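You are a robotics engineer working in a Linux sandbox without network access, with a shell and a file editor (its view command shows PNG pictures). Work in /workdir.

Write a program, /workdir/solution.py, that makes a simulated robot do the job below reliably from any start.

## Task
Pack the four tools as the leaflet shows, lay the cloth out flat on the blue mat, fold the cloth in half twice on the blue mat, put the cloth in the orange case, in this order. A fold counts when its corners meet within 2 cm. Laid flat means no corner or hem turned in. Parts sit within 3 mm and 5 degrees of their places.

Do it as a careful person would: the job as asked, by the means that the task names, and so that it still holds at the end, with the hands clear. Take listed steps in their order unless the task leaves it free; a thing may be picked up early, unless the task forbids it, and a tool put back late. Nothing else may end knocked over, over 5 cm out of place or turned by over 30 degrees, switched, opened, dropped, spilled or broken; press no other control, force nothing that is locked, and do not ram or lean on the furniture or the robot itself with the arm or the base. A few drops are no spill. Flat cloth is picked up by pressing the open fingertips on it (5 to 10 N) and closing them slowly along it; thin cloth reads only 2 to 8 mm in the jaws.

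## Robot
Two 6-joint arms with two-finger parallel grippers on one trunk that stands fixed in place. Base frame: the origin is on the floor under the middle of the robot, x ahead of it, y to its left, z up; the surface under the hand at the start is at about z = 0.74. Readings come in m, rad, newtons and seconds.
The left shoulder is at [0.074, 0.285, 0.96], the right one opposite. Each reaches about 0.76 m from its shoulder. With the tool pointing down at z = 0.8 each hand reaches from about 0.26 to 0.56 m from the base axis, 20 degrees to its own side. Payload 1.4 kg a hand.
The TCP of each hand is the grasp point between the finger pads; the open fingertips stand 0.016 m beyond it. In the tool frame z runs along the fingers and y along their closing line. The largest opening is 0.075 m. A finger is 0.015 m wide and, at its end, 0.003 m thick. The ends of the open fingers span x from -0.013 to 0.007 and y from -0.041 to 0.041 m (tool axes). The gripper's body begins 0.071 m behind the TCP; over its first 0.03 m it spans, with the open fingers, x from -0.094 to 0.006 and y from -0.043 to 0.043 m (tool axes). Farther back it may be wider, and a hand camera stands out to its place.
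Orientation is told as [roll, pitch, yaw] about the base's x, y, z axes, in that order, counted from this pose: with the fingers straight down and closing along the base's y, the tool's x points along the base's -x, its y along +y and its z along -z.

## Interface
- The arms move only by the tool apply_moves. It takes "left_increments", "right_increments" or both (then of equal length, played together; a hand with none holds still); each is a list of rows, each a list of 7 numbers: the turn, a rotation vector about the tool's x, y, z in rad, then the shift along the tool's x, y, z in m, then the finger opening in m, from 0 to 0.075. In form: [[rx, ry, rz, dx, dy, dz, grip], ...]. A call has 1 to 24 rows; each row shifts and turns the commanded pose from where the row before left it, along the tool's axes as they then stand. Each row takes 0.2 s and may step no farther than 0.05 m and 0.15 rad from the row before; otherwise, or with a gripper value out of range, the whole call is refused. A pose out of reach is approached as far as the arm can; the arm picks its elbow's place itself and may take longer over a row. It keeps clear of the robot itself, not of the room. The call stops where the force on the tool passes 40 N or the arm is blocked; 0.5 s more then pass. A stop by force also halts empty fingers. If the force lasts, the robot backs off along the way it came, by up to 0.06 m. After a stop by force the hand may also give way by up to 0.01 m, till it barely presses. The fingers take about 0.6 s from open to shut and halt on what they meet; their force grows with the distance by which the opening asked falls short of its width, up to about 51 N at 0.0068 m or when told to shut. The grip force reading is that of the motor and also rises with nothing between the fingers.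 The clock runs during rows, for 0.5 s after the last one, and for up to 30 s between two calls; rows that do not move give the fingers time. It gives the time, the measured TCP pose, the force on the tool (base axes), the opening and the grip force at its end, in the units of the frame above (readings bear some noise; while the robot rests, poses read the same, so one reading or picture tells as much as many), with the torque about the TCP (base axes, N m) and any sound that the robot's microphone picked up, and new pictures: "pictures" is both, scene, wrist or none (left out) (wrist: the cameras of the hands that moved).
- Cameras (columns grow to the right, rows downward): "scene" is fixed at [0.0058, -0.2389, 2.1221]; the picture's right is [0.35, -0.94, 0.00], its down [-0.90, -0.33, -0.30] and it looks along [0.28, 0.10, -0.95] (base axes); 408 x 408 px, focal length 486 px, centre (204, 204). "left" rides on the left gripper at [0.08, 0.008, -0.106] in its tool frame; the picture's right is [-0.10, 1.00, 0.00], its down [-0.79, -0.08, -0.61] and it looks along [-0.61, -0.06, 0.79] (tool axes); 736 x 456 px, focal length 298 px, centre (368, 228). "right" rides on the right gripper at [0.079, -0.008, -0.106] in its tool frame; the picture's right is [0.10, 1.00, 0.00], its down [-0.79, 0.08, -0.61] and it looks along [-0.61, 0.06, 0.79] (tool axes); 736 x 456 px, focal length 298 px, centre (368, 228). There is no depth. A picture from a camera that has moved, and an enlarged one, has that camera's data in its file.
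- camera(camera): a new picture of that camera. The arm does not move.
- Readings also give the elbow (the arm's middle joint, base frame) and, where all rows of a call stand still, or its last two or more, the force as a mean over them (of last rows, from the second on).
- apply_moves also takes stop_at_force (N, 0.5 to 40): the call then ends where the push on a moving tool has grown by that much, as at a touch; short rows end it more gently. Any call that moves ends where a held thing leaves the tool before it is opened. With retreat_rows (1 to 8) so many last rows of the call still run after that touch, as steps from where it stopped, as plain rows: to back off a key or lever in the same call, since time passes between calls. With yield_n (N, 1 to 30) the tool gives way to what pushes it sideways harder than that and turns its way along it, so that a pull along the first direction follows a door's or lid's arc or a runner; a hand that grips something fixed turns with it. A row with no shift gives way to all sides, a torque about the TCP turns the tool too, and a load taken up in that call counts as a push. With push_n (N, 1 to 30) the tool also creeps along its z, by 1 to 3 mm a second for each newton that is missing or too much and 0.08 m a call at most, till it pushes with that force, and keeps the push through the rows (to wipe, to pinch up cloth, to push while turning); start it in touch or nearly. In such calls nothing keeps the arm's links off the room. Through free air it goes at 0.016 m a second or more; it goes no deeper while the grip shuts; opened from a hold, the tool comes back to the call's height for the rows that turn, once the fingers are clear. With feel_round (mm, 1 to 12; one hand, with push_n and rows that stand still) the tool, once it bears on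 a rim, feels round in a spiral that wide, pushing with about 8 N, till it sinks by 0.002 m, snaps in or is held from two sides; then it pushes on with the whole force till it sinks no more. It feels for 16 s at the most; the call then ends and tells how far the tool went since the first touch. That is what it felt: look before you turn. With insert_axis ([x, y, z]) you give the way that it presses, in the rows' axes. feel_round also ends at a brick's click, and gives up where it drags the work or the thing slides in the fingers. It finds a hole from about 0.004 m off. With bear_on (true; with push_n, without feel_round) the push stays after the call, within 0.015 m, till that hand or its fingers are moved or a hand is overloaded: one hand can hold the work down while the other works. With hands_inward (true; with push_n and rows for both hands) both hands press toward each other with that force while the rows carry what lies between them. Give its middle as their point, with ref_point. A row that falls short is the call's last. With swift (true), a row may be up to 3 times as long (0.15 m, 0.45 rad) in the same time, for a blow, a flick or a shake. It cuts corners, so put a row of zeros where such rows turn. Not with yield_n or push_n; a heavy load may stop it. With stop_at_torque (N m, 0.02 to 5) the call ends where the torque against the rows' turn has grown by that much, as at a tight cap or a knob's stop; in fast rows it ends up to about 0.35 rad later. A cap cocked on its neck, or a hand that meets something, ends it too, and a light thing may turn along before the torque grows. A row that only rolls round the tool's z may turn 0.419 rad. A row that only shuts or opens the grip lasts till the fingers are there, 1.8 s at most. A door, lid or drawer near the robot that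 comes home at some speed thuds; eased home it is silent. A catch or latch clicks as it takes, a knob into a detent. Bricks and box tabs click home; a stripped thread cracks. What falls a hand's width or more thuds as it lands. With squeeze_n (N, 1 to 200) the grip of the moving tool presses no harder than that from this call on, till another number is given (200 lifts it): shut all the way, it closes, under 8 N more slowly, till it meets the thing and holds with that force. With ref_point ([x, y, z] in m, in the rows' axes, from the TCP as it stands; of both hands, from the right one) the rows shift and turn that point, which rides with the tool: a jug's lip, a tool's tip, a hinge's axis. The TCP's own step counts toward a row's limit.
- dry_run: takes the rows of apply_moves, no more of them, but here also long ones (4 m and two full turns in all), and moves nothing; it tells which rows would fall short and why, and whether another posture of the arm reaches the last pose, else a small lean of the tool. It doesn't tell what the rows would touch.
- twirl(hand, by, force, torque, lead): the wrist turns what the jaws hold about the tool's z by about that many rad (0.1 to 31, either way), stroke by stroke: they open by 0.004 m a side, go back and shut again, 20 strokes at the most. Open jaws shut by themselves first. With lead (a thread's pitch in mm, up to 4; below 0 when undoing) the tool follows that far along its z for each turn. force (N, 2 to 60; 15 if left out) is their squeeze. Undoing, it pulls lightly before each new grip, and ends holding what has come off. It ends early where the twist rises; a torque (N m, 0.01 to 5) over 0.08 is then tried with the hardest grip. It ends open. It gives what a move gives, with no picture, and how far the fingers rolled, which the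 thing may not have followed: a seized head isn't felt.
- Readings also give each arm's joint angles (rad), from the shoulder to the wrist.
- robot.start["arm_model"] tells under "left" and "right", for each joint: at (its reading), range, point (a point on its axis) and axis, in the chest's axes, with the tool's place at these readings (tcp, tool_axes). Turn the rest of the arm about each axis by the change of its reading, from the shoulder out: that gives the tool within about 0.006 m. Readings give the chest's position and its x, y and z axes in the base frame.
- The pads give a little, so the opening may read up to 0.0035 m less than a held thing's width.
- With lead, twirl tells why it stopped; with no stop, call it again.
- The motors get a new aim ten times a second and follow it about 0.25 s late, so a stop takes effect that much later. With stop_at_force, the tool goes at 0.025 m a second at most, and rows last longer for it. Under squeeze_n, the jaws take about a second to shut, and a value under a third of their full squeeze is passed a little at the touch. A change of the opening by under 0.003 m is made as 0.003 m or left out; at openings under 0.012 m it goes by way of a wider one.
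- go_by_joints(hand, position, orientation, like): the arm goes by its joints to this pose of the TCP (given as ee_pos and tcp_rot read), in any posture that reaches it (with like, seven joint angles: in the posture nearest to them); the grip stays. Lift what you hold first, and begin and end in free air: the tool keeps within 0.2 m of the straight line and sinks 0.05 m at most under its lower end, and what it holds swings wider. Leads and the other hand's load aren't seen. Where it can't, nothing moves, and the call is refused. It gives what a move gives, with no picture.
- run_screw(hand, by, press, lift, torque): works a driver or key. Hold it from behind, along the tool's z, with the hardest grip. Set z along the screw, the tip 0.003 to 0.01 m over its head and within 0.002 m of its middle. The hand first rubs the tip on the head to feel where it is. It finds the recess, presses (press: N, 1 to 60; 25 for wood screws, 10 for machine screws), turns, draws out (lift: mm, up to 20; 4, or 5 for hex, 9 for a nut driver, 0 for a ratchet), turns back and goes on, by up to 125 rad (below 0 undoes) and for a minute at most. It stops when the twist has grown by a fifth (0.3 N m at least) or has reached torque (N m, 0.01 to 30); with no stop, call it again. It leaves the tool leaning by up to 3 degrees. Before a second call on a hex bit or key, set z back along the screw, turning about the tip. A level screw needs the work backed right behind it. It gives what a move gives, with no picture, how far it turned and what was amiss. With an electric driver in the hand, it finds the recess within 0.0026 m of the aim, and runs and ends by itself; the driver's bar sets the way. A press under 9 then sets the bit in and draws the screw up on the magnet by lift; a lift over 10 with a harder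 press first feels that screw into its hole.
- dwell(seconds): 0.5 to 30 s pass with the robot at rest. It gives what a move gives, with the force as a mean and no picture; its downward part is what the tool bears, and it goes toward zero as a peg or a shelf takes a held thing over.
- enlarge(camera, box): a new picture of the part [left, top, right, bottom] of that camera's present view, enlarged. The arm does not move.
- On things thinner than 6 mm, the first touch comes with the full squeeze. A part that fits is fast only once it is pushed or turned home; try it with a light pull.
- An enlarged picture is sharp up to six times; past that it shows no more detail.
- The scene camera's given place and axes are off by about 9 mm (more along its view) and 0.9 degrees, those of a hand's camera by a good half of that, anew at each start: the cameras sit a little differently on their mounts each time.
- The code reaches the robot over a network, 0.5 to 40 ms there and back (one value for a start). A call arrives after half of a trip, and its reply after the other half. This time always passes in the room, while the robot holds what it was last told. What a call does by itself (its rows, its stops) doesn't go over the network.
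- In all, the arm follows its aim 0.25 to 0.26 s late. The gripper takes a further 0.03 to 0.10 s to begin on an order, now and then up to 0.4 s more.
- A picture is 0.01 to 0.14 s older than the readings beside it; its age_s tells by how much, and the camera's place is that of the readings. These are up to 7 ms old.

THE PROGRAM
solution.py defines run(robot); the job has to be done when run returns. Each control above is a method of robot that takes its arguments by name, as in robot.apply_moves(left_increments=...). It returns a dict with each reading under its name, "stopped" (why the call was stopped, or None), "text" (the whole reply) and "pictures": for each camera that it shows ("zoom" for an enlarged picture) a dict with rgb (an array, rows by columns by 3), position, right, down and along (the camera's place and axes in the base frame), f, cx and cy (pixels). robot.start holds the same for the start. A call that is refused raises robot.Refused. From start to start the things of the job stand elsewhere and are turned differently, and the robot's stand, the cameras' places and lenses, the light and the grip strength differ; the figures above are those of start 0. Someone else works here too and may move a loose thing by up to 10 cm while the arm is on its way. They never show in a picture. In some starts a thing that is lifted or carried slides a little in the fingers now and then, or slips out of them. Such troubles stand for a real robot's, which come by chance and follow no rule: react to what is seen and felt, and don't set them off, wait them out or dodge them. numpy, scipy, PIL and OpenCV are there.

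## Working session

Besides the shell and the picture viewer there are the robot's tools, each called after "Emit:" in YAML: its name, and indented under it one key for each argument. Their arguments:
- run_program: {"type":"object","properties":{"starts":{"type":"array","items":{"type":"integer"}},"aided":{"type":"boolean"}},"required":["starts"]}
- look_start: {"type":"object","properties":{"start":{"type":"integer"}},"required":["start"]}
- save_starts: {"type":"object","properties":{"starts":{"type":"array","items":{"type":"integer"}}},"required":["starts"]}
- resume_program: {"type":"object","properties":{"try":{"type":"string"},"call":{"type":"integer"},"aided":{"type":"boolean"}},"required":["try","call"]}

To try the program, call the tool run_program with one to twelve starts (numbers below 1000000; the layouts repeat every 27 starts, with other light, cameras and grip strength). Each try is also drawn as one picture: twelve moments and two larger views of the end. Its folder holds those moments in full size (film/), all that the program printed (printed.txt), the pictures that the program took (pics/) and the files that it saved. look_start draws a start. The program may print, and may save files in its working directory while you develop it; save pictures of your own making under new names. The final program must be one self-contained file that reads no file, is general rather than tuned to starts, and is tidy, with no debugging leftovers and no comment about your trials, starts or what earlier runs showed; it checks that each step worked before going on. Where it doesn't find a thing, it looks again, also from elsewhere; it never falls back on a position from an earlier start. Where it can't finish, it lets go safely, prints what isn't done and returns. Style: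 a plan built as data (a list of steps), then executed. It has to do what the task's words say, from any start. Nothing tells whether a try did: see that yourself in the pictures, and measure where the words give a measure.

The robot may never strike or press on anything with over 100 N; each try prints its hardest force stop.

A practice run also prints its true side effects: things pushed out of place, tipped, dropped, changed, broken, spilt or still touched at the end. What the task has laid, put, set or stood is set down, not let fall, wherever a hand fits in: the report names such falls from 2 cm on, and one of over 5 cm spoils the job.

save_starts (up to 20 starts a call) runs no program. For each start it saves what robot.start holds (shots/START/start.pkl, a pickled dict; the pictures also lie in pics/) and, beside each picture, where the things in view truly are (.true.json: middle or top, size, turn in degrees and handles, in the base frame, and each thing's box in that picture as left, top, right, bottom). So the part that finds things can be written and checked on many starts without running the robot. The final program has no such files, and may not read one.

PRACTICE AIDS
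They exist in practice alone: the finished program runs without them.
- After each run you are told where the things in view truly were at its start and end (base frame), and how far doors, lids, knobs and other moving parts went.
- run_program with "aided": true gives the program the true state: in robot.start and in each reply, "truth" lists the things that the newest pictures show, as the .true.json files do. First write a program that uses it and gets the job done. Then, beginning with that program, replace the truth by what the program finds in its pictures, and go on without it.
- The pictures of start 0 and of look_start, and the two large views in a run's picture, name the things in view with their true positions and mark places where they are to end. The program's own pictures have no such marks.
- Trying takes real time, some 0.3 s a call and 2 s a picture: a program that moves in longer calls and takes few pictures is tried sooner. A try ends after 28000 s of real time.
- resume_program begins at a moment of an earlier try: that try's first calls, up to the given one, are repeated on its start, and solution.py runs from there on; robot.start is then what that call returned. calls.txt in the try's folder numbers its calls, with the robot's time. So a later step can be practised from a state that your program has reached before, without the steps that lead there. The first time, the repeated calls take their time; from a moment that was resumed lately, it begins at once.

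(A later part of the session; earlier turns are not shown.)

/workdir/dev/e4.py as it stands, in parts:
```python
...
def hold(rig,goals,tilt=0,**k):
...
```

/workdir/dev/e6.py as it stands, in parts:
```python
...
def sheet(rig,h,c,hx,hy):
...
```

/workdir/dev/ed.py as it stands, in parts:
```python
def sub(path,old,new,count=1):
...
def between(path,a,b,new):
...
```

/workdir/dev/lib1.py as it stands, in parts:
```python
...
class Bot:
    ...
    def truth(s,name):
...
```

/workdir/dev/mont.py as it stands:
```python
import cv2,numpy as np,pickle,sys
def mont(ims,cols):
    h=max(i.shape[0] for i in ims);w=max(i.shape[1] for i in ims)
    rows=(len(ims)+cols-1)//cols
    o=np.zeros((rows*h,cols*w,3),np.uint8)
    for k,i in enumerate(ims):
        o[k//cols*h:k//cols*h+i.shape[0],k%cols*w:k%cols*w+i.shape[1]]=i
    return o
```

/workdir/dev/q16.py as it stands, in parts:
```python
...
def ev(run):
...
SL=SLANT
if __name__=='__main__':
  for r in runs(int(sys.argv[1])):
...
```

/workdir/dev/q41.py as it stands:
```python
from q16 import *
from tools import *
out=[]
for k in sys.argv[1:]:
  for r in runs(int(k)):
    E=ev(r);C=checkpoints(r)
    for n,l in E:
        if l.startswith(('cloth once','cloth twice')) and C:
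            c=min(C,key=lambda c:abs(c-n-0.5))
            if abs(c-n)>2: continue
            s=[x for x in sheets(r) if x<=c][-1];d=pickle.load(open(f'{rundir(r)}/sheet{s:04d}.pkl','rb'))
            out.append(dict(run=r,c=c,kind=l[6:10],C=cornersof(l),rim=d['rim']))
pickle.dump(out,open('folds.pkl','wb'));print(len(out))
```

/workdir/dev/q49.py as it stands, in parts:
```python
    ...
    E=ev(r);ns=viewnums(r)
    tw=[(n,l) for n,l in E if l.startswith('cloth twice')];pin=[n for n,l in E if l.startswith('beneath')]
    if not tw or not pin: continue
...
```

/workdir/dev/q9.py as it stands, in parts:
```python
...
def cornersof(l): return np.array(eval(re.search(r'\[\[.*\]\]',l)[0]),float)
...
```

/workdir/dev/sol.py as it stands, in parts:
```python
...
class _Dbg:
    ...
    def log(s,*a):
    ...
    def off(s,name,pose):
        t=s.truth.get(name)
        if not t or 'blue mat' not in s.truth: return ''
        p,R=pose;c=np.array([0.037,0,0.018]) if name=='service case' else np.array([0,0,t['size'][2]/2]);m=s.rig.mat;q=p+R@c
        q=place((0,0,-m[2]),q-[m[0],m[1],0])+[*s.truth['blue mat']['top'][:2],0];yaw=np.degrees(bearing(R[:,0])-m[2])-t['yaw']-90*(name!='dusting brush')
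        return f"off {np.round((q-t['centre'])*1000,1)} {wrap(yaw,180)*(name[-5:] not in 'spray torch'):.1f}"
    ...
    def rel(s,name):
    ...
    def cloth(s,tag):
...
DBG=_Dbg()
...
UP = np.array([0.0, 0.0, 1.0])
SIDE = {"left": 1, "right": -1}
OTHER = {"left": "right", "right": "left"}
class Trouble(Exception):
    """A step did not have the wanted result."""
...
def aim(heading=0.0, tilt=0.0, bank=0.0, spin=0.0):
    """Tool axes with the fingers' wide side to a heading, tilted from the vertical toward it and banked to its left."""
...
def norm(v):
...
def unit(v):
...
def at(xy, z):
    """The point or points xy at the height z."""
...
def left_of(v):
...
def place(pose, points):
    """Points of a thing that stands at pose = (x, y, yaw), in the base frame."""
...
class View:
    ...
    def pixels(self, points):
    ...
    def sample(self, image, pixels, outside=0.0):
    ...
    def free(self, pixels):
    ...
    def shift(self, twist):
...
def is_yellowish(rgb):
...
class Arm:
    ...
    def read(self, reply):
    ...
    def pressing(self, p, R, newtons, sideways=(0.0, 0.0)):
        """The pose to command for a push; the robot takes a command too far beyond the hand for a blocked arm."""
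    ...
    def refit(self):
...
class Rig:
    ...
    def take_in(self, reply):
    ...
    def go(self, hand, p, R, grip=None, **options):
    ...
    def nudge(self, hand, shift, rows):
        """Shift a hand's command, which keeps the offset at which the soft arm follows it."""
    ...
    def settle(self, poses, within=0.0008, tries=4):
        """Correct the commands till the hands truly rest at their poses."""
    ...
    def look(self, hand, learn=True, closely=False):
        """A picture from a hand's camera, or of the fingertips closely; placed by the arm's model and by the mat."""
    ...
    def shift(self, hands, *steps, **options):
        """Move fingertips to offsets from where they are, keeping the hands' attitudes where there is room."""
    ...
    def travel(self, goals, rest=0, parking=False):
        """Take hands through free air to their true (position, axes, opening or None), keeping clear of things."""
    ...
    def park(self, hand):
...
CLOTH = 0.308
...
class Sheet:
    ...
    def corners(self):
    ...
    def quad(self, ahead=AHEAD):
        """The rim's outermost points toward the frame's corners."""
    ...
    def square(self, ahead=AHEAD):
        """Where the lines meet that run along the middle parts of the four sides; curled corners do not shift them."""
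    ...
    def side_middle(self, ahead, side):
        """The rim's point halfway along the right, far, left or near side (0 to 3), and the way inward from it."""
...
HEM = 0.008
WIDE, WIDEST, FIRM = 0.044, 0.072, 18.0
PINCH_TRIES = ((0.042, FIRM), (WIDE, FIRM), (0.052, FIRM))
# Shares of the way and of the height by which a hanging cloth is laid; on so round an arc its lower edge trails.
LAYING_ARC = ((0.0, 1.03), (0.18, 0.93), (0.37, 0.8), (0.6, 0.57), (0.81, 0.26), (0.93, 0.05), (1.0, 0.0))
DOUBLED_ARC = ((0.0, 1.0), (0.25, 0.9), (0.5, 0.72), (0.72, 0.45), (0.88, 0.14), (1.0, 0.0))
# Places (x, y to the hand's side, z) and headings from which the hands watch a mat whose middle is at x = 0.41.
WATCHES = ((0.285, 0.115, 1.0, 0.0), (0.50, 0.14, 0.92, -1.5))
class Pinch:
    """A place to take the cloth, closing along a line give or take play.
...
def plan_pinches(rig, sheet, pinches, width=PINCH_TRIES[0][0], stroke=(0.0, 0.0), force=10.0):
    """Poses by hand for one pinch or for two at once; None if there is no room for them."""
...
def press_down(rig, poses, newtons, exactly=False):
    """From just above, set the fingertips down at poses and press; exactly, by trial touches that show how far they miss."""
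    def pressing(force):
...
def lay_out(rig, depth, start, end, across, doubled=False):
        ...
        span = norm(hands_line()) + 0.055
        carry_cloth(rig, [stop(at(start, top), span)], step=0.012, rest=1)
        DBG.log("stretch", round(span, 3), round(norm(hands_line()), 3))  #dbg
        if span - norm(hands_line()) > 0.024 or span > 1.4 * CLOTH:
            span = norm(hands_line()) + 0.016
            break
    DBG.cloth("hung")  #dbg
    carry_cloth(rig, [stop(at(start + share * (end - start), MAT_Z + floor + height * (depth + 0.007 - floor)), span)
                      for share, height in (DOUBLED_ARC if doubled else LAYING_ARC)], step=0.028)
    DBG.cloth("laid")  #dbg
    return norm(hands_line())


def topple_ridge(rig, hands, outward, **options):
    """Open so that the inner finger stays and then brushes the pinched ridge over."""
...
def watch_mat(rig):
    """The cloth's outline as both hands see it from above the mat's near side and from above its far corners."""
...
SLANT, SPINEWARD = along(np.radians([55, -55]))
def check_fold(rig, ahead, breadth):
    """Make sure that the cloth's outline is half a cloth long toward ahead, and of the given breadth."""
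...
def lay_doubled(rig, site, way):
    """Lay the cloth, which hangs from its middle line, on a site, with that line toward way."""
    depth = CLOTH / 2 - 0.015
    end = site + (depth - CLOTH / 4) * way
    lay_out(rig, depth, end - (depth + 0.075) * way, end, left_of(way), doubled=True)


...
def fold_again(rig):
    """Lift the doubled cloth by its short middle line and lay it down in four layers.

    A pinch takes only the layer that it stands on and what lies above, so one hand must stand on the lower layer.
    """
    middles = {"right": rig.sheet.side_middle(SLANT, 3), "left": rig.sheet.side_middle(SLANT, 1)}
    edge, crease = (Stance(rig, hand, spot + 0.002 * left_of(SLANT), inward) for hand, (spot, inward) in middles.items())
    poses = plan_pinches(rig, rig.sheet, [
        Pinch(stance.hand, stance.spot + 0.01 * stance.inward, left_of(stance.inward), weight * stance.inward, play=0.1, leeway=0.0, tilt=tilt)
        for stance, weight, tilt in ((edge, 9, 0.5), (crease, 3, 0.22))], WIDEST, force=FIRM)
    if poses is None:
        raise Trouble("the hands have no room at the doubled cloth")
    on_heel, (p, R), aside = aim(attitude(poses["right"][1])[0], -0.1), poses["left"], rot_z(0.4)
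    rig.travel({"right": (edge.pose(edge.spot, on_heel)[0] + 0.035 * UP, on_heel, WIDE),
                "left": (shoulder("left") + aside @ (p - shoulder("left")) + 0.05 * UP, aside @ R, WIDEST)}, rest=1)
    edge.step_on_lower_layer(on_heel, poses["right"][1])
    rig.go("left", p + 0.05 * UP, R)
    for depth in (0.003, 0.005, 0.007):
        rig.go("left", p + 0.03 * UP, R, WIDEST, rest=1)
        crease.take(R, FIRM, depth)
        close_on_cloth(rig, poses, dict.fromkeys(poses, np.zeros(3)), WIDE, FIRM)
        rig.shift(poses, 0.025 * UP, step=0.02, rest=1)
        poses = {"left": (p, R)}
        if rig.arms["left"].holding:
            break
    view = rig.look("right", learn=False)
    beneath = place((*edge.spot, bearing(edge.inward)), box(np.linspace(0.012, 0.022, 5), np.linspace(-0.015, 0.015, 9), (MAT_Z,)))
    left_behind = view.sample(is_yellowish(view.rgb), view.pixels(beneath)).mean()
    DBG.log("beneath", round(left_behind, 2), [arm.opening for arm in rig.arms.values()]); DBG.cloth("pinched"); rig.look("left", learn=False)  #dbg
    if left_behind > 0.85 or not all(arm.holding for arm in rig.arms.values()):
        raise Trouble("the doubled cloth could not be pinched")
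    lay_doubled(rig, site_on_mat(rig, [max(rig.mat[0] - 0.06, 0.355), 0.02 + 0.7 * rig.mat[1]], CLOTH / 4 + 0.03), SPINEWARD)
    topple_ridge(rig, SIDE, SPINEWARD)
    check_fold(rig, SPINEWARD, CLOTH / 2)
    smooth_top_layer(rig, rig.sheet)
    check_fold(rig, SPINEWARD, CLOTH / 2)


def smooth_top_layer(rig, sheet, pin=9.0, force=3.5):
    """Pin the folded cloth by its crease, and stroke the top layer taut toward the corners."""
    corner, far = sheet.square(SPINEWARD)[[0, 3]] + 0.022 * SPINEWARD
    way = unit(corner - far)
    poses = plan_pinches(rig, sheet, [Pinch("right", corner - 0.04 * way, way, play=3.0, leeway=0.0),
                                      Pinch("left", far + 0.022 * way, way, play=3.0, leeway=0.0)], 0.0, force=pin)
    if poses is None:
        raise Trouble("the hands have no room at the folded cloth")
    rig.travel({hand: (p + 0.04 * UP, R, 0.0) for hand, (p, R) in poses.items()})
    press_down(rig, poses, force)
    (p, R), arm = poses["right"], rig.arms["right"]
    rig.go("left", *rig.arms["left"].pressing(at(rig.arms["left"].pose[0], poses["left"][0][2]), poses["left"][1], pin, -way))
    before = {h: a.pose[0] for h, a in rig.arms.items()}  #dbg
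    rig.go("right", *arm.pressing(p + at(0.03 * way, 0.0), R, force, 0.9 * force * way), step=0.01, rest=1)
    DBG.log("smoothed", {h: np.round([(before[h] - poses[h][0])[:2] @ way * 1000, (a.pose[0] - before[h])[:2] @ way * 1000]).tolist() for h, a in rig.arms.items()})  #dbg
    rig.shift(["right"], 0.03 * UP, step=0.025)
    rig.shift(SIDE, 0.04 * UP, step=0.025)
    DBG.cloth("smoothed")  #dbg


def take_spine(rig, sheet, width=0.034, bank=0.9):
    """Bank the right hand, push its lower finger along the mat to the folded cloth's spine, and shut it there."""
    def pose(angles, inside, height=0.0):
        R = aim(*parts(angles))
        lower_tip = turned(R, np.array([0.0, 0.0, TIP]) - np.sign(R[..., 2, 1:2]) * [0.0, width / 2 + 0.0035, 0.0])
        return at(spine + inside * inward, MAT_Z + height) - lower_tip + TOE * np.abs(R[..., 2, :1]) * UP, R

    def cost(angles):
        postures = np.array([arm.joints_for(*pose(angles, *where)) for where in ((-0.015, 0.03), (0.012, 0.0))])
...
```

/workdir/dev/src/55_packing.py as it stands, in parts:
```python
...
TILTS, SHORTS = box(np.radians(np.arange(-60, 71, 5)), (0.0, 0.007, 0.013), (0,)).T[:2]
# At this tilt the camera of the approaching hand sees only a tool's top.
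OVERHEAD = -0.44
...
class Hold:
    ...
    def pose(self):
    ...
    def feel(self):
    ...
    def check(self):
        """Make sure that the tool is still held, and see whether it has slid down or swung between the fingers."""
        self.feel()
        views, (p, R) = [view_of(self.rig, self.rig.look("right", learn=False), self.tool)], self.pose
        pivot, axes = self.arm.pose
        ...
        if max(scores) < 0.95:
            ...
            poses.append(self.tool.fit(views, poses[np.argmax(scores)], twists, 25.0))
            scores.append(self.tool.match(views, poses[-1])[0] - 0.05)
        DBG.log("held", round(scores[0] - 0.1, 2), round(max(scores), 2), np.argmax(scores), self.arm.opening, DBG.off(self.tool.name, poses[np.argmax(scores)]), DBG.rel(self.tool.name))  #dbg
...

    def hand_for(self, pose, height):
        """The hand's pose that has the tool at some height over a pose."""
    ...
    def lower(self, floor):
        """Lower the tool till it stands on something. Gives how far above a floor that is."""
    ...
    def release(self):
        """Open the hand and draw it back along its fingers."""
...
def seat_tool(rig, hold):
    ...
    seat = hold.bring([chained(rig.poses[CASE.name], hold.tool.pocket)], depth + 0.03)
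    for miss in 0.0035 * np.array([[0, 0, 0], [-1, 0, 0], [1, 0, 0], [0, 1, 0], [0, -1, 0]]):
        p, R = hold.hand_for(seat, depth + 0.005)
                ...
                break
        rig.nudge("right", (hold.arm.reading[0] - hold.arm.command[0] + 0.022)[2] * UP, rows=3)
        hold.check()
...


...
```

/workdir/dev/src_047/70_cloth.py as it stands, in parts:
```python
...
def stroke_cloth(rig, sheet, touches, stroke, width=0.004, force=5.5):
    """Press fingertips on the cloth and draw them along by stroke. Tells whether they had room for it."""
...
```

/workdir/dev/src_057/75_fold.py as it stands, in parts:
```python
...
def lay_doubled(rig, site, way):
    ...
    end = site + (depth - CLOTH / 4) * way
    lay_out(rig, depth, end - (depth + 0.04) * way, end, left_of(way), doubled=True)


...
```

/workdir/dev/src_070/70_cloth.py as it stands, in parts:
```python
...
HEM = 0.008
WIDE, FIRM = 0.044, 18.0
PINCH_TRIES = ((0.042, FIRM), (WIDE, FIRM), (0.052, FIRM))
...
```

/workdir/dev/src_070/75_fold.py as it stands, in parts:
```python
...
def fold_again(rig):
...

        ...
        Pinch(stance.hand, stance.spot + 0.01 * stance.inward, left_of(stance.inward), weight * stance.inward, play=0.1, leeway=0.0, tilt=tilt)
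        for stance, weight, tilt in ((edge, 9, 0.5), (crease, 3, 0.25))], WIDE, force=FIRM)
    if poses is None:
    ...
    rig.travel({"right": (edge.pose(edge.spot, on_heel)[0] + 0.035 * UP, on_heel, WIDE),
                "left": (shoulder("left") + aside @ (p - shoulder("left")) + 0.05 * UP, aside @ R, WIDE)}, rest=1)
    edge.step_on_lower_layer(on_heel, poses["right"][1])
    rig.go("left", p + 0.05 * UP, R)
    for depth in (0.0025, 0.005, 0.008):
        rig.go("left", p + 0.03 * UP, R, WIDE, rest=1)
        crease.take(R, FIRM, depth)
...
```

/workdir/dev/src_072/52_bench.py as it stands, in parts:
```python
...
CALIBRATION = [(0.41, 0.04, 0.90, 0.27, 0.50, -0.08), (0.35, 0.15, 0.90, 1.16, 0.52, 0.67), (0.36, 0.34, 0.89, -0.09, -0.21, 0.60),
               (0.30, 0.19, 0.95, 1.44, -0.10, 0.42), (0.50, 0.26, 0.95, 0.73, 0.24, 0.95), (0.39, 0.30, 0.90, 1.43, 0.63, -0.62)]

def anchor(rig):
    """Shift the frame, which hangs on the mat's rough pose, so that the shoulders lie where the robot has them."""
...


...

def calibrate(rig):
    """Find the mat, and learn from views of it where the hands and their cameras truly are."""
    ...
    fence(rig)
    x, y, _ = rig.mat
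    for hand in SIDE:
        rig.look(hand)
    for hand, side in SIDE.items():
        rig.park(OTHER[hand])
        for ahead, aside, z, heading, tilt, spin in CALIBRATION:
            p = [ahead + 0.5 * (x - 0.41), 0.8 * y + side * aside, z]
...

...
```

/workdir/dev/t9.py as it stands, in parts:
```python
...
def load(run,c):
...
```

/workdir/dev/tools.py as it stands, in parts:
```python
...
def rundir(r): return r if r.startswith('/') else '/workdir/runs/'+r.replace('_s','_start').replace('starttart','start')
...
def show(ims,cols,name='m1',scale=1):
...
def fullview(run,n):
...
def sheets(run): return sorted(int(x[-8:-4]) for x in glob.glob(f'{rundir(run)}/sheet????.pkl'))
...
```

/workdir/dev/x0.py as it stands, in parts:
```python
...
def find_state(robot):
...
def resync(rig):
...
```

```bash
cd /workdir/dev; python - <<'E'
from ed import *
p='src/55_packing.py'
sub(p,"poses[-1])[0] - 0.05)","poses[-1])[0] - 0.08)")
between(p,'''    for miss in 0.0035 * np.array(''','''        rig.nudge("right", (hold.arm.reading[0]''','''    drift = np.zeros(3)
    for miss in SEAT_SEARCH:
        p, R = hold.hand_for(seat, depth + 0.005)
        rig.settle({"right": (p + at(miss - 0.7 * drift[:2], 0.0), R)}, 0.0007, 7)
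        DBG.log("over", DBG.off(hold.tool.name, hold.pose), DBG.rel(hold.tool.name)); rig.look("right", learn=False)  #dbg
        over = hold.pose[0]
        for push in (0.016, 0.008):
            hold.feel()
            rig.nudge("right", -push * UP, rows=4)
            drift = hold.pose[0] - over
            DBG.log("dipped", round(hold.pose[0][2] - seat[0][2], 4), np.round(drift * 1000, 1), DBG.rel(hold.tool.name))  #dbg
            if hold.pose[0][2] - seat[0][2] < depth - 0.0055:
                if hold.lower(seat[0][2]) < depth / 2:
                    return hold.release()
                break
''')
sub(p,'''# At this tilt the camera''','''SEAT_SEARCH = 0.0035 * np.array([(0, 0), (0, 0), (-1, 0), (1, 0), (0, 1), (0, -1), (-1, 1), (-1, -1), (1, -1), (1, 1)])
# At this tilt the camera''')
p='src/52_bench.py'
between(p,'''    x, y, _ = rig.mat
    for hand in SIDE:''','''    anchor(rig)''','''    for hand in SIDE:
        rig.look(hand)
    for hand in SIDE:
        calibrate_arm(rig, hand)
''')
sub(p,'''def calibrate(rig):''','''def calibrate_arm(rig, hand):
    """Show the mat to a hand's camera from several places; if the views do not agree, begin afresh with the last one."""
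    (x, y, _), side, arm = rig.mat, SIDE[hand], rig.arms[hand]
    rig.park(OTHER[hand])
    for places, least in ((CALIBRATION, 6), (CALIBRATION[::-1], 4)):
        for ahead, aside, z, heading, tilt, spin in places:
            p = [ahead + 0.5 * (x - 0.41), 0.8 * y + side * aside, z]
            rig.travel({hand: (p, aim(-side * heading, tilt, 0, -side * spin), None)}, rest=1)
            rig.look(hand)
        if len(arm.sightings) >= least:
            return
        arm.sightings = []
        arm.refit()
    raise Trouble("the %s hand's camera does not see the mat well" % hand)


def calibrate(rig):''')
E
for r in /workdir/runs/072_start* /workdir/runs/05[0-4]_start*; do awk '/anchor/{exit} /register/{if($6=="True")t[$5]++} END{printf "%d/%d ",t["left"],t["right"]}' $r/dbg.txt; done; grep -h "dipped\|over off" /workdir/runs/072_start315/dbg.txt | cut -c1-110 | sed -n 3,22p
```

```text
7/7 7/7 7/7 7/7 7/7 7/4 7/7 7/7 7/7 7/7 7/7 7/7 0/0 0/0 3/2 3/2 5/4 [90 112s 205r] over off [-3.1  1.   2.7] -0.0 true [143  18  32] yaw 90.0 tilt 0
[92 113s 208r] dipped 0.0263 true [150  19  26] yaw 90.0 tilt 1
[93 115s 210r] dipped 0.0255 true [150  19  26] yaw 90.0 tilt 1
[100 120s 219r] over off [-3.2  0.5  2.6] -0.0 true [139  18  32] yaw 90.0 tilt 0
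[102 122s 221r] dipped 0.0246 true [142  18  24] yaw 90.0 tilt 0
[103 123s 224r] dipped 0.0237 true [142  18  23] yaw 90.0 tilt 1
[112 130s 233r] over off [-3.3  1.5  3.2] -0.1 true [145  17  30] yaw 90.0 tilt 1
[114 131s 236r] dipped 0.0266 true [151  18  26] yaw 90.0 tilt 1
[115 133s 238r] dipped 0.0258 true [151  18  26] yaw 90.0 tilt 1
[124 139s 247r] over off [-3.6  0.6  3.4] 0.0 true [143  22  32] yaw 90.0 tilt 0
[126 141s 249r] dipped 0.0262 true [150  23  26] yaw 90.0 tilt 1
[127 142s 251r] dipped 0.0253 true [151  23  26] yaw 90.0 tilt 2
[136 149s 260r] over off [-2.9  0.7  3.4] 0.1 true [143  14  32] yaw 90.0 tilt 0
[138 151s 262r] dipped 0.0273 true [148  14  26] yaw 90.0 tilt 1
[139 152s 264r] dipped 0.0265 true [150  14  27] yaw 90.0 tilt 2
[186 218s 366r] over off [3.7 0.9 2.4] -0.1 true [134  17  31] yaw 90.0 tilt 1
[188 219s 369r] dipped 0.0233 true [139  18  24] yaw 90.0 tilt 0
[189 221s 372r] dipped 0.0169 true [139  19  17] yaw 90.0 tilt 1
[214 250s 431r] over off [2.9 0.6 0.3] -0.2 true [138 -34  35] yaw 0.0 tilt 1
[216 251s 436r] dipped 0.0227 true [138 -34  24] yaw 0.0 tilt 1
```

```bash
cd /workdir/dev; python q46.py 56 58 71 | grep " 1: "; python q41.py 56 58 71; python q42.py | sed -n '/twic/,$p'
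```

```text
056 110 B0 [0, 3, 2, 1] 1:    0, -6/ -6, -1  S   -2 Ib   1 It   3  L   8 Lb  -8 Lt  -1 gap 14
056 111 B0 [2, 1, 0, 3] 1:    2, -8/ -2,  5  S    0 Ib  17 It   6  L  15 Lb -23 Lt  -2 gap 31
056 114 A0 [0, 1, 2, 3] 1:   -6,  2/-23,-14  S   17 Ib  15 It -17  L  -1 Lb  -8 Lt  23 gap 38
056 117 A0 [0, 1, 2, 3] 1:  -10, -6/  0, -5  S   18 Ib  -4 It  -3  L  15 Lb -17 Lt   0 gap 32
056 123 A0 [0, 1, 2, 3] 1:   -2,  0/ -1, -2  S    6 Ib   3 It   4  L   8 Lb  -5 Lt   0 gap 13
056 127 B1 [3, 2, 1, 0] 1:   -9,  0/ -3, 10  S   -1 Ib  11 It  29  L  -1 Lb  -2 Lt  -3 gap 29
056 129 A1 [3, 0, 1, 2] 1:   -7,  8/-12,  4  S    0 Ib  -4 It   7  L   4 Lb  -9 Lt  -3 gap 10
056 130 A1 [3, 0, 1, 2] 1:  -21,  5/ -5,  4  S   -7 Ib -15 It  12  L  12 Lb  -1 Lt  -3 gap 25
058 110 A1 [1, 2, 3, 0] 1:    1,  3/ -1,  1  S  -23 Ib  12 It   6  L   6 Lb  -9 Lt   0 gap 35
058 111 B1 [1, 0, 3, 2] 1:    0,  5/ -2,  3  S    1 Ib  11 It  12  L   5 Lb  -4 Lt   0 gap 13
058 114 A1 [1, 2, 3, 0] 1:   -9,  0/ -4,  0  S   -2 Ib  -1 It   2  L   0 Lb  -1 Lt   3 gap 4
058 117 B0 [0, 3, 2, 1] 1:   -6, -5/  2,  0  S    7 Ib   6 It   5  L   4 Lb  -8 Lt  -1 gap 13
058 120 A1 [3, 0, 1, 2] 1:    0,  5/  4,  5  S  -21 Ib  16 It  11  L   6 Lb  -6 Lt  -1 gap 37
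058 121 B1 [1, 0, 3, 2] 1:   -7, -5/ 40, 10
058 125 B0 [2, 1, 0, 3] 1:    3, -7/  0, -2  S    9 Ib  21 It   6  L   9 Lb -12 Lt   0 gap 25
058 129 A1 [1, 2, 3, 0] 1:   -1,  1/  0,  6  S    1 Ib   1 It   8  L   4 Lb  -8 Lt  -2 gap 10
058 130 B0 [2, 1, 0, 3] 1:   -2, -3/  0,  0  S    2 Ib   2 It   8  L  10 Lb  -3 Lt   2 gap 14
071 110 A1 [1, 2, 3, 0] 1:   -5, -3/ -1,  0  S  -16 Ib  10 It  18  L   9 Lb -18 Lt   1 gap 36
071 111 B0 [2, 1, 0, 3] 1:   -1, -3/ -2, -1  S   13 Ib  13 It   1  L   7 Lb  -4 Lt  -1 gap 21
071 117 A0 [2, 3, 0, 1] 1:   -4,-12/ -7, -5
071 121 A0 [0, 1, 2, 3] 1:  -15, -9/  0, -5  S  -27 Ib   9 It   3  L  20 Lb   0 Lt   0 gap 40
071 123 A0 [0, 1, 2, 3] 1:   21,  8/  0, 11
071 123 A0 [0, 1, 2, 3] 1:    2,-10/  1,  5  S  -25 Ib -109 It -64  L  13 Lb -37 Lt -40 gap 115
071 125 B0 [2, 1, 0, 3] 1:    4, -6/ -3,  1  S   13 Ib  11 It   0  L   9 Lb  -1 Lt  -2 gap 21
071 127 A0 [0, 1, 2, 3] 1:   -4,  3/-15,  5
071 129 B0 [2, 1, 0, 3] 1:   -4,  0/ -5,  0  S    8 Ib  14 It  12  L   7 Lb  -6 Lt  -1 gap 21
071 130 A0 [2, 3, 0, 1] 1:    7,-15/ 18,-10  S    0 Ib  35 It  43  L  28 Lb -24 Lt   8 gap 54
53
twic
58 114 g  4 a0.239 fr 156 156 W[154 154 153 152] L[147 148 149 148 146] b[2 4 4 5]
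58 129 g 10 a0.241 fr 157 164 W[155 155 154 155] L[145 144 146 147 155] b[3 2 6 2]
56 129 g 11 a0.236 fr 156 172 W[148 150 151 151] L[147 151 149 141  24] b[6 9 7 5]
56 123 g 13 a0.242 fr 152 161 W[160 159 158 155] L[149 148 146 150 142] b[ 8  2 11  1]
58 117 g 13 a0.237 fr 153 161 W[159 158 156 155] L[146 146 145 153 136] b[ 5  4 18  6]
58 111 g 13 a0.245 fr 166 156 W[156 155 154 151] L[148 150 152 165 157] b[ 4  3 17  4]
56 110 g 14 a0.238 fr 151 157 W[156 155 155 154] L[150 150 149 145 145] b[4 5 6 5]
58 130 g 15 a0.240 fr 154 157 W[155 156 156 156] L[148 146 145 153 145] b[ 6  2 13  3]
71 129 g 19 a0.236 fr 151 158 W[158 157 156 154] L[148 149 150 146 131] b[ 9  3 17  6]
71 125 g 21 a0.237 fr 150 169 W[169 166 163 159] L[146 148 146 139 114] b[11  5  9 11]
71 125 g 21 a0.242 fr 154 170 W[168 166 164 158] L[138 148 145 153 126] b[12  2 11 12]
71 111 g 22 a0.233 fr 150 167 W[153 164 161 156] L[143 147 148 140 117] b[11  3 10 18]
71 129 g 22 a0.234 fr 157 158 W[151 151 151 151] L[149 151 150 145 143] b[10  3 14  5]
56 130 g 25 a0.233 fr 156 154 W[153 152 151 149] L[149 150 148 155 153] b[4 2 6 4]
58 125 g 25 a0.235 fr 160 160 W[151 149 147 144] L[148 150 150 148 148] b[ 6  5 14  4]
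56 127 g 30 a0.235 fr 154 158 W[152 156 156 155] L[138 143 147 153 143] b[ 4  4 22 10]
56 111 g 31 a0.239 fr 161 159 W[159 157 156 155] L[148 147 147 159 144] b[ 5  1 22  3]
56 117 g 32 a0.243 fr 156 164 W[163 164 162 158] L[140 154 145 153 137] b[11  9 16 10]
58 110 g 35 a0.251 fr 165 164 W[153 151 164 155] L[147 151 156 158 159] b[ 4  6  6 12]
71 110 g 36 a0.240 fr 173 157 W[152 149 145 145] L[151 151 149 170 145] b[ 5  1 30  2]
58 120 g 37 a0.258 fr 173 165 W[154 155 164 160] L[148 153 157 172 153] b[ 3  1 13 18]
56 114 g 38 a0.232 fr 155 165 W[164 160 154 150] L[142 150 146 129 139] b[13  8  1  3]
71 121 g 40 a0.267 fr 178 167 W[152 149 154 166] L[151 153 160 178 170] b[ 6  2 14 16]
71 121 g 42 a0.263 fr 168 168 W[152 150 152 167] L[151 152 159 164 162] b[ 6  4  9 15]
71 130 g 54 a0.244 fr 168 157 W[141 140 144 148] L[142 156 165 164 103] b[ 7 11 30  6]
71 123 g115 a0.270 fr 202 159 W[ 90 108 157 154] L[145 145 187 173 153] b[50  2 29 19]
```

```bash
cd /workdir/dev; cat > q52.py <<'E'
from tools import *
from q16 import ev,cornersof
import sol as S
def packet(r,k=0,tag='cloth twice',res=0.0007,half=0.125):
    E=ev(r);n,l=[(n,l) for n,l in E if l.startswith(tag)][k];C=cornersof(l)/1000
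    s=[x for x in sheets(r) if x<=n][-1];d=pickle.load(open(f'{rundir(r)}/sheet{s:04d}.pkl','rb'));rim=d['rim'];c=rim.mean(0)
    vs=[fullview(r,m) for m in d['views']]
    g=np.arange(-half,half,res);U,V=np.meshgrid(g,g);P=c+U[...,None]*left_of(SPINEWARD)*-1+V[...,None]*-SPINEWARD
    v=max(vs,key=lambda v:v.free(v.pixels(at(rim,0.746))).mean()-norm(v.p[:2]-c))
    im=v.sample(v.rgb,v.pixels(at(P,0.746)));y=im[...,:2].sum(-1);m=np.median(y[S.is_yellowish(im)])
    im=np.clip(128+(y-m)/m*330,0,255)[...,None].repeat(3,2).astype(np.uint8).copy()
    px=lambda p:np.round(np.c_[(half-(p-c)@left_of(SPINEWARD))/res,(half-(p-c)@SPINEWARD)/res]).astype(np.int32)
    cv2.polylines(im,[px(rim)],True,(0,255,255),1)
    t=v.d['truth']['blue mat']['top'];mt=v.d['mat'];Q=S.place(mt,C[:,:2]-t[:2])
    for z,u in zip(np.argsort(np.argsort(C[:,2])),px(Q)): cv2.circle(im,tuple(u),3,[(255,0,0),(0,255,0),(255,0,255),(0,0,255)][z],-1)
    cv2.putText(im,r[:3]+r[-4:],(2,14),0,0.5,(255,255,255),1);return im
if __name__=='__main__':
    show([packet(f'{a[:3]}_start{a[4:7]}',int(a[8:] or 0)) for a in sys.argv[1:]],4)
E
python q52.py 058_110 058_120 071_121 071_110 058_125 058_111 056_111 058_130
```

```text
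(no output)
```

View /workdir/dev/m1.png

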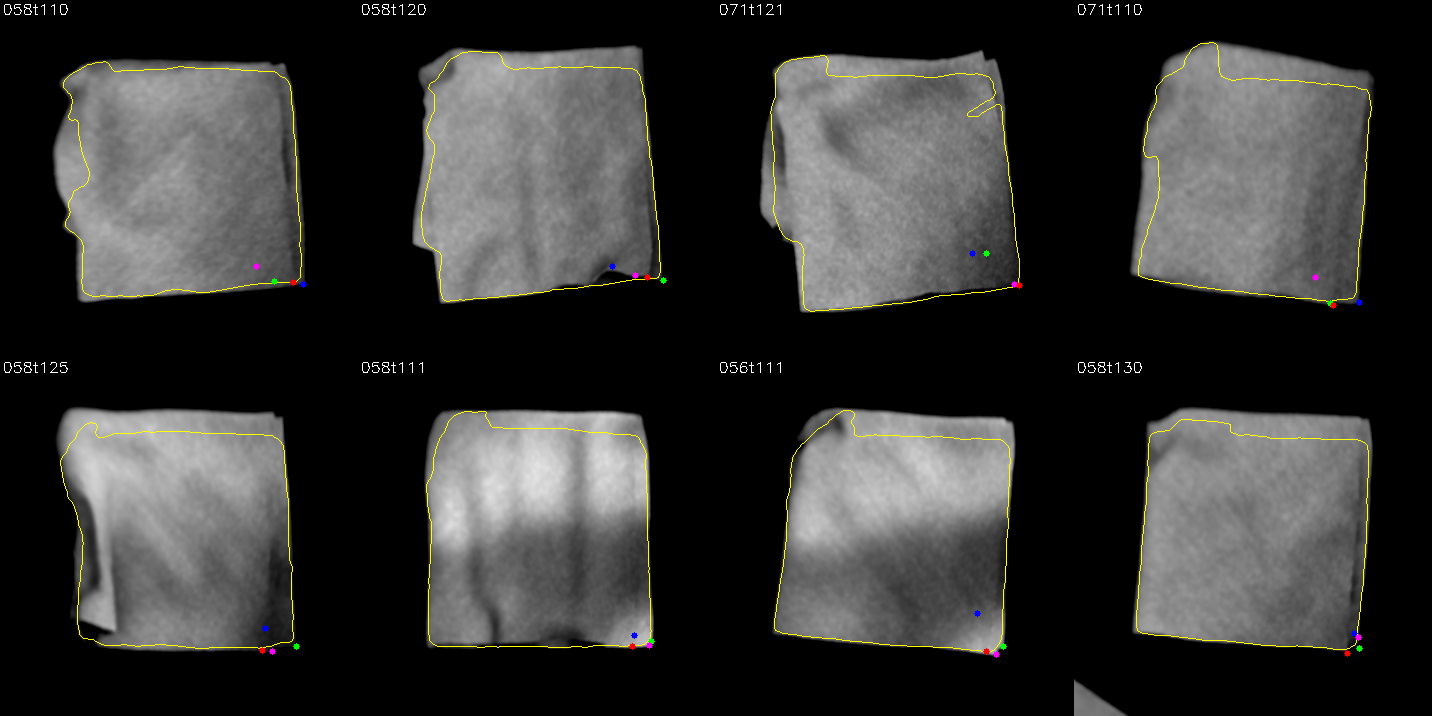

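```bash
cd /workdir/dev; cat e43.py; cat x0.py; cat e24.py; cat lim.py; cat queue.txt; grep -n "checkpoint" /workdir/runs/058_start110/dbg.txt | tail -4; for k in 59 60 61 62 63 64 65 66 67 68 69 70; do grep -h "VAR\|variant" /workdir/runs/0${k}_*/dbg.txt | cut -c1-120 | head -1; done
```

```text
def _pop():
    L=open('/workdir/dev/queue.txt').read().splitlines();open('/workdir/dev/queue.txt','w').write('\n'.join(L[1:])+'\n');return eval('dict(%s)'%L[0]),L[0]
def relax(rig,shake=0.012):
    rig.park('left');inward=take_spine(rig,rig.sheet);arm=rig.arms['right'];h=attitude(arm.pose[1])[0];DBG.cloth('r-taken')
    site=site_on_mat(rig,[max(rig.mat[0]-0.06,0.355),0.02+0.7*rig.mat[1]],CLOTH/4+0.03);way=-inward;depth=CLOTH/2-0.012
    end=site+(depth-CLOTH/4)*way;start=end-(depth+0.04)*way;tip=arm.tip
    carry_cloth(rig,[{'right':(at(tip[:2]+(start-tip[:2])*u**2,tip[2]+(MAT_Z+depth+0.04-tip[2])*np.sin(u*np.pi/2)),h)} for u in np.linspace(0.15,1,6)],rest=2);DBG.cloth('r-hung')
    if shake:
        for k in range(6): rig.nudge('right',at(left_of(way)*shake*(1 if k in(0,5) else 2)*(-1)**k,0.0),1) if 0 else None
        p,R=arm.command;rig.follow({'right':[(p+at(left_of(way)*shake*s,0.0),R,0.0) for s in(1,1,-1,-1,1,1,-1,-1,0)]},rest=5);DBG.cloth('r-shaken')
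    carry_cloth(rig,[{'right':(at(start+s*(end-start),MAT_Z+0.011+z*(depth-0.004)),h)} for s,z in DOUBLED_ARC],step=0.028)
    rig.shift(['right'],np.zeros(3),grip=0.026,rows=2,rest=1);rig.shift(['right'],0.07*UP,step=0.018);DBG.cloth('r-laid')
def run(robot):
    V,text=_pop();S=_pickle.load(open('/workdir/dev/e43.pkl','rb'))
    rig,extra=DBG.resume(robot,S['state']);DBG.log('variant',text);rig.take_in(robot.start);L,Rr=rig.arms['left'],rig.arms['right'];L.grip=Rr.grip=WIDE
    Rr.command=forward('right',Rr.joints_for(*Rr.pressing(*Rr.pose,FIRM)))[:2]
    p,R=L.reading;L.read(rig.robot.go_by_joints(hand='left',position=[float(x) for x in p],orientation=[float(x) for x in Rotation.from_matrix(R@DOWN).as_euler('xyz')]));L.command=(p,R)
    width,force=V.get('w',WIDE),V.get('f',FIRM);R=aim(S['heading'],V.get('tilt',0.31),V.get('bank',0.0))
    crease=Stance(rig,'left',S['spot']+V.get('e',2.5)*0.001*left_of(SLANT),S['inward']);depth=V.get('d',2.5)*0.001
    p=crease.pose(crease.spot+depth*crease.inward,R)[0];rig.go('left',p+0.03*UP,R,width,rest=1)
    try: crease.take(R,force,depth)
    except Trouble as t: print('loose')
    poses={'right':(at(Rr.pose[0],Rr.pose[0][2]),Rr.pose[1]),'left':(at(L.pose[0],p[2]),R)}
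    def pressing(grips,forces): return {h:(*rig.arms[h].pressing(*poses[h],forces[h]),grips[h]) for h in poses}
    F=dict(right=FIRM,left=force)
    if 'phase' in V:
        rig.trace([pressing(dict(right=0.0,left=V['phase']),F)],rows=V.get('rows',1),rest=3);F['left']=V.get('f2',2.0);rig.trace([pressing(dict(right=0.0,left=V['phase']),F)],rows=2,rest=1)
    rig.trace([pressing(dict(right=0.0,left=0.0),F)],rows=V.get('rows',1),rest=2)
    DBG.log("shut",{h:(rig.arms[h].opening,np.round((rig.arms[h].pose[0]-poses[h][0])*1000).tolist()) for h in poses});rig.look('left',learn=False,closely=True)
    rig.shift(poses,0.025*UP,step=0.02,rest=1);DBG.log('beneath',[a.opening for a in rig.arms.values()]);rig.look('left',learn=False);DBG.cloth('pinched')
    if not L.holding: return print('empty')
    rig.shift(poses,0.06*UP,step=0.03,rest=1);rig.look('left',learn=False);DBG.cloth('tent')
    lay_doubled(rig,site_on_mat(rig,[max(rig.mat[0]-0.06,0.355),0.02+0.7*rig.mat[1]],CLOTH/4+0.03),SPINEWARD)
    if V.get('top'): topple_ridge(rig,SIDE,SPINEWARD)
    else: rig.shift(SIDE,np.zeros(3),grip=0.026,rows=2,rest=1);rig.shift(SIDE,0.07*UP,step=0.018)
    DBG.cloth('twice')
    def tell():
        C=np.array(DBG.truth['cloth']['own_corners'])[S['order']]*1000;d=C-C.mean(0)
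        print(text,np.round(-d[:,:2]@SPINEWARD),np.round(d[:,:2]@left_of(SPINEWARD)),round(max(norm((a-b)[:2]) for a in C for b in C)));return max(norm((a-b)[:2]) for a in C for b in C)
    rig.look('left',learn=False)
    tell();rig.sheet=watch_mat(rig);smooth_top_layer(rig,rig.sheet);rig.look('right',learn=False);tell()
import glob as _glob
def cached(rig,robot):
    for f in sorted(_glob.glob('/workdir/runs/*/calib*.pkl'))[::-1]+_glob.glob('/workdir/runs/011_start*/state0028.pkl'):
        st=_thaw(_pickle.load(open(f,'rb')))
        if np.allclose(st['scene']['position'],robot.start['pictures']['scene']['position']):
            for h,a in rig.arms.items():
                for k in('model','spread','sightings'): setattr(a,k,st['arms'][h][k])
            rig.mat=st['rig']['mat'];DBG.truth.update({**st['truth'],**DBG.truth});return True
def find_state(robot):
    best=None
    for f in sorted(_glob.glob('/workdir/runs/*/state*.pkl'))[::-1][:600]:
        st=_pickle.load(open(f,'rb'))
        d=sum(norm(st['arms'][h]['reading'][0]-robot.start[h+'_ee_pos']) for h in SIDE)+abs(st.get('t',robot.start['time_s'])-robot.start['time_s'])*0.002
        if d<0.003 and (best is None or d<best[0]): best=d,f
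    print(best[1][-32:]);return DBG.resume(robot,best[1])
def resync(rig):
    for h,a in rig.arms.items():
        p,R=a.reading;r=rig.robot.go_by_joints(hand=h,position=[float(x) for x in p],orientation=[float(x) for x in Rotation.from_matrix(R@DOWN).as_euler('xyz')]);a.command=(p,R);a.read(r)
def blocks(rig):
    _blocks(rig);rig.blocks={k:b if type(b) is list else [b] for k,b in rig.blocks.items()}
def _blocks(rig):
    rig.blocks.pop('case',None);T=DBG.truth;l=T['case leaflet'];rig.blocks['leaflet']=Block([*l['centre'][:2],np.radians(l['yaw']+90)],(0.0965,0.21),1.005,lean=0.4)
    c=np.array(T['service case']['centre'][:2])
    for k,(d,h) in enumerate((((0,.104),(.143,.002)),((0,-.104),(.143,.002)),((-.141,0),(.002,.106)),((.104,0),(.039,.106)))): rig.blocks['case%d'%k]=Block([*(c+d),0],h,0.776)
    rig.blocks['packed']=Block([c[0]+0.102,c[1],0],(0.026,0.095),0.85)
    rig.blocks['tray']=Block([rig.mat[0]+0.02,rig.mat[1]+0.585,0],(0.085,0.065),0.77)
    rig.blocks.pop('tools',None)
    for n,r,t in(('screen spray',0.018,0.847),('module puller',0.03,0.805),('dusting brush',0.021,0.83),('pocket torch',0.014,0.825)):
        if n in T: rig.blocks[n]=Block([*T[n]['centre'][:2],0],(0,0),t,radius=r)
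VIEWS=[[0.41, 0.04, 0.9, 0.27, 0.5, -0.08],[0.35, 0.15, 0.9, 1.16, 0.52, 0.67],[0.36, 0.34, 0.89, -0.09, -0.21, 0.6],[0.3, 0.19, 0.95, 1.44, -0.1, 0.42],[0.5, 0.26, 0.95, 0.73, 0.24, 0.95],[0.39, 0.3, 0.9, 1.43, 0.63, -0.62]]
def park0(rig,h): rig.park(h)
def calibrate0(rig,robot,hands=('right','left')):
    rig.mat=m=find_mat([View(robot.start['pictures'][c]) for c in('scene','left','right')])
    if DBG.truth: rig.mat=m=np.r_[DBG.truth['blue mat']['top'][:2],0]
    for h in SIDE: rig.look(h)
    park0(rig,'left')
    for h in hands:
        s=SIDE[h]
        for c in VIEWS:
            rig.travel({h:([c[0]+0.5*(m[0]-0.41),m[1]*0.8+s*c[1],c[2]],aim(-s*c[3],c[4],0,-s*c[5]),None)},rest=1)
            rig.look(h)
        if h!=hands[-1]: park0(rig,h)
    DBG.dump('calib',dict(arms={h:vars(a) for h,a in rig.arms.items()},rig=dict(mat=rig.mat),truth=DBG.truth,scene=dict(position=DBG.scene['position'])))
def truth_things(rig):
    T=DBG.truth;fence(rig);rig.blocks.pop('unseen');d=rig.mat[:2]-T['blue mat']['top'][:2]
    if 'case leaflet' in T:
        l=T['case leaflet'];rig.blocks[LEAFLET.name]=[Block((*(l['centre'][:2]+d),np.radians(l['yaw']+90)),LEAFLET_HALF,LEAFLET_TOP,radius=0.006,lean=LEAFLET_LEAN)]
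    rig.packed={t.name for t in TOOLS};note_case(rig,standing(rig.mat[:2]+[-0.072,-0.335],0))
    for t in TOOLS:
        if t.name in T: rig.blocks['loose '+t.name]=t.blocks(standing(T[t.name]['centre'][:2]+d,np.radians(T[t.name]['yaw']+90*(t.name!='dusting brush'))))
def _begin(rig,robot):
    if type(robot).__name__!='Mock' and cached(rig,robot): fence(rig);rig.park('left')
    else: calibrate(rig);DBG.dump('calib',dict(arms={h:vars(a) for h,a in rig.arms.items()},rig=dict(mat=rig.mat),truth=DBG.truth,scene=dict(position=DBG.scene['position'])))
    truth_things(rig)
    return rig,8
DBG.begin=_begin
PLAN.pop()
import sys as _sys
class _Time(BaseException): pass
_w0=watch_mat
def watch_mat(rig):
    if DBG.t>LIMIT and _sys._getframe(1).f_code.co_name=='spread_cloth': raise _Time('time')
    return _w0(rig)
LIMIT=470

208:[156 284s 681r] checkpoint 156 sheet_views spreading
223:[167 301s 707r] checkpoint 167 sheet_views spreading
259:[193 365s 880r] checkpoint 193 sheet_views
314:[239 446s 1138r] checkpoint 239 sheet_views
[193 0s 987r] variant d=2.5,e=2.5,relax=2
[193 0s 2r] variant d=14,e=2.5
[193 0s 4r] variant d=25,e=2.5
[193 0s 3r] variant d=6,e=2.5,tilt=.18,relax=2
[193 0s 3r] variant d=6,e=0,tilt=.18,f=11,relax=2
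[193 0s 3r] variant d=10,e=1,tilt=.2,f=11,relax=2
[193 0s 4r] variant d=3,e=2.5,tilt=.22,w=.072,top=1
[193 0s 3r] variant d=3,e=2.5,tilt=.22,w=.058,top=1
[193 0s 3r] variant d=3,e=2.5,tilt=.22,w=.058,top=1,relax=2
[193 0s 2r] variant d=3,e=2.5,tilt=.22,w=.072,top=1,relax=2
[193 0s 2r] variant d=3,e=1,tilt=.22,w=.072,top=1
[193 0s 4r] variant d=5,e=4,tilt=.22,w=.075,top=1
```

```bash
cd /workdir/dev; python - <<'E'
from ed import *
p='src/70_cloth.py'
sub(p,"WIDE, WIDEST, FIRM = 0.044, 0.072, 18.0","WIDE, FIRM = 0.044, 18.0")
sub(p,"DOUBLED_ARC = ((0.0, 1.0), (0.25, 0.9), (0.5, 0.72), (0.72, 0.45), (0.88, 0.14), (1.0, 0.0))\n","")
sub(p,"(DOUBLED_ARC if doubled else LAYING_ARC)","LAYING_ARC")
p='src/75_fold.py'
sub(p,"(depth + 0.075) * way","(depth + 0.04) * way")
sub(p,"spot + 0.002 * left_of(SLANT)","spot + 0.004 * left_of(SLANT)")
sub(p,"(crease, 3, 0.22))], WIDEST","(crease, 3, 0.25))], WIDE")
sub(p,"aside @ R, WIDEST)","aside @ R, WIDE)")
sub(p,"(0.003, 0.005, 0.007)","(0.0025, 0.005, 0.008)")
sub(p,"R, WIDEST, rest=1)","R, WIDE, rest=1)")
sub(p,"left_behind > 0.85","left_behind > 0.6")
sub(p,'''    topple_ridge(rig, SIDE, SPINEWARD)
    check_fold(rig, SPINEWARD, CLOTH / 2)
    smooth_top_layer(rig, rig.sheet)
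    check_fold(rig, SPINEWARD, CLOTH / 2)
''','''    topple_ridge(rig, SIDE, SPINEWARD)
    check_fold(rig, SPINEWARD, CLOTH / 2)
''')
between(p,"def smooth_top_layer","def take_spine",'''def stroke_cloth(rig, sheet, hand, spot, shift, pin=None, width=0.0, force=3.5):
    """Press on the top layer at a spot and draw it along by a shift, while the other hand may pin the cloth."""
    arm, way, other = rig.arms[hand], unit(shift), rig.arms[OTHER[hand]]
    spots = {hand: spot} if pin is None else {hand: spot, other.hand: pin}
    poses = plan_pinches(rig, sheet, [Pinch(name, spots[name], left_of(way), play=0.4 if width else 3.0, leeway=0.0) for name in spots], width)
    if poses is None:
        raise Trouble("the hands have no room at the folded cloth")
    rig.travel({name: (p + 0.04 * UP, R, width) for name, (p, R) in poses.items()})
    press_down(rig, poses, force, exactly=True)
    if pin is not None:
        p, R = poses[other.hand]
        rig.go(other.hand, *other.pressing(at(other.pose[0], p[2]), R, 9.0, -way))
    (p, R), goal = poses[hand], arm.pose[0][:2] + shift
    target = goal
    for _ in range(3):
        rig.go(hand, *arm.pressing(at(target, p[2]), R, force, 0.9 * force * way), step=0.007, rest=1)
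        DBG.log("stroked", np.round((goal - arm.pose[0][:2]) @ np.array([way, left_of(way)]).T * 1000, 1))  #dbg
        if (goal - arm.pose[0][:2]) @ way < 0.0015 + 0.15 * norm(shift):
            break
        target = target + goal - arm.pose[0][:2]
    rig.shift([hand], 0.03 * UP, step=0.025)
    rig.shift(poses, 0.04 * UP, step=0.025)


def ease_top_layer(rig, reach=0.008):
    """Draw the doubled cloth's top layer a little past the lower one, since the next fold takes that much of it."""
    spot, inward = rig.sheet.side_middle(SLANT, 3)
    stroke_cloth(rig, rig.sheet, "right", spot + 0.025 * inward, -reach * inward, width=0.06)
    DBG.cloth("eased")  #dbg


def square_up(rig, skew):
    """Turn the folded cloth's longer half about the spine's end, by the end of its crease."""
    (_, hinge, _, end), across = rig.sheet.quad(SPINEWARD), left_of(SPINEWARD)
    stroke_cloth(rig, rig.sheet, "left", end + 0.014 * (SPINEWARD - across), skew * (across + 0.7 * SPINEWARD),
                 hinge + 0.014 * (across - SPINEWARD))
    DBG.cloth("squared")  #dbg


def smooth_top_layer(rig):
    """Pin the folded cloth by its crease, and stroke the top layer taut toward the corners."""
    corner, far = rig.sheet.square(SPINEWARD)[[0, 3]] + 0.022 * SPINEWARD
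    way = unit(corner - far)
    stroke_cloth(rig, rig.sheet, "right", corner - 0.04 * way, 0.028 * way, far + 0.022 * way)
    DBG.cloth("smoothed")  #dbg


''')
E
cat > e51.py <<'E'
def _pop():
    L=open('/workdir/dev/queue.txt').read().splitlines();open('/workdir/dev/queue.txt','w').write('\n'.join(L[1:])+'\n');return eval('dict(%s)'%L[0]),L[0]
def run(robot):
    V,text=_pop();rig,extra=find_state(robot);DBG.log('variant',text);rig.take_in(robot.start);resync(rig)
    rig.sheet=watch_mat(rig);C=np.array(DBG.truth['cloth']['own_corners']);u=C[:,:2]@left_of(SLANT);order=V.get('order',[1,2,3,0])
    def once(tag):
        rig.look('right',learn=False);C=np.array(DBG.truth['cloth']['own_corners'])[order]*1000
        print(tag,[round(v) for a,b in((0,1),(3,2)) for v in(-(C[a]-C[b])[:2]@SLANT,(C[a]-C[b])[:2]@left_of(SLANT))])
    def tell(tag):
        C=np.array(DBG.truth['cloth']['own_corners'])[order]*1000;d=C-C.mean(0);s=rig.sheet;q=s.square(SPINEWARD)
        print(tag,np.round(-d[:,:2]@SPINEWARD),np.round(d[:,:2]@left_of(SPINEWARD)),round(max(norm((a-b)[:2]) for a in C for b in C)),round(s.area,3),round(np.ptp(s.rim@left_of(unit(q[1]-q[0])))*1000));return np.ptp(s.rim@left_of(unit(q[1]-q[0])))
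    print(text);once('before')
    if V.get('ease'): ease_top_layer(rig,V['ease']*0.001);once('eased');rig.sheet=watch_mat(rig)
    try: fold_again(rig)
    except Trouble as t: print(t)
    for k in range(2):
        w=tell('twice')
        if w<0.162: break
        square_up(rig,V.get('gain',1.3)*(w-0.154));rig.sheet=watch_mat(rig)
    tell('squared');smooth_top_layer(rig);rig.sheet=watch_mat(rig);tell('smoothed')
E
printf 'ease=0\nease=8\n' > queue.txt; python build.py x0.py e51.py; python -m pyflakes sol.py 2>&1 | head; grep -n "def take_in" -A8 src/40_rig.py; sed -n 190,196p /workdir/runs/058_start110/calls.txt | cut -c1-100
```

```text
python3.13: No module named pyflakes
23:    def take_in(self, reply):
24-        for arm in self.arms.values():
25-            arm.read(reply)
26-
27-    def play(self, tracks, **options):
28-        """One call of rows that lead through tracks; tell whether all of them ran."""
29-        ways = {hand: [(*self.arms[hand].command, self.arms[hand].grip)] + track for hand, track in tracks.items()}
30-        rows = {hand + "_increments": [np.r_[log_rot(R0.T @ R), R0.T @ (p - p0), np.clip(grip, 0, OPEN)].round(7).tolist()
31-                                       for (p0, R0, _), (p, R, grip) in zip(way, way[1:])] for hand, way in ways.items()}
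190 359.4 s camera
191 363.5 s apply_moves
192 363.5 s camera
193 364.9 s dwell
194 369.2 s apply_moves
195 369.3 s camera
196 371.1 s apply_moves
```

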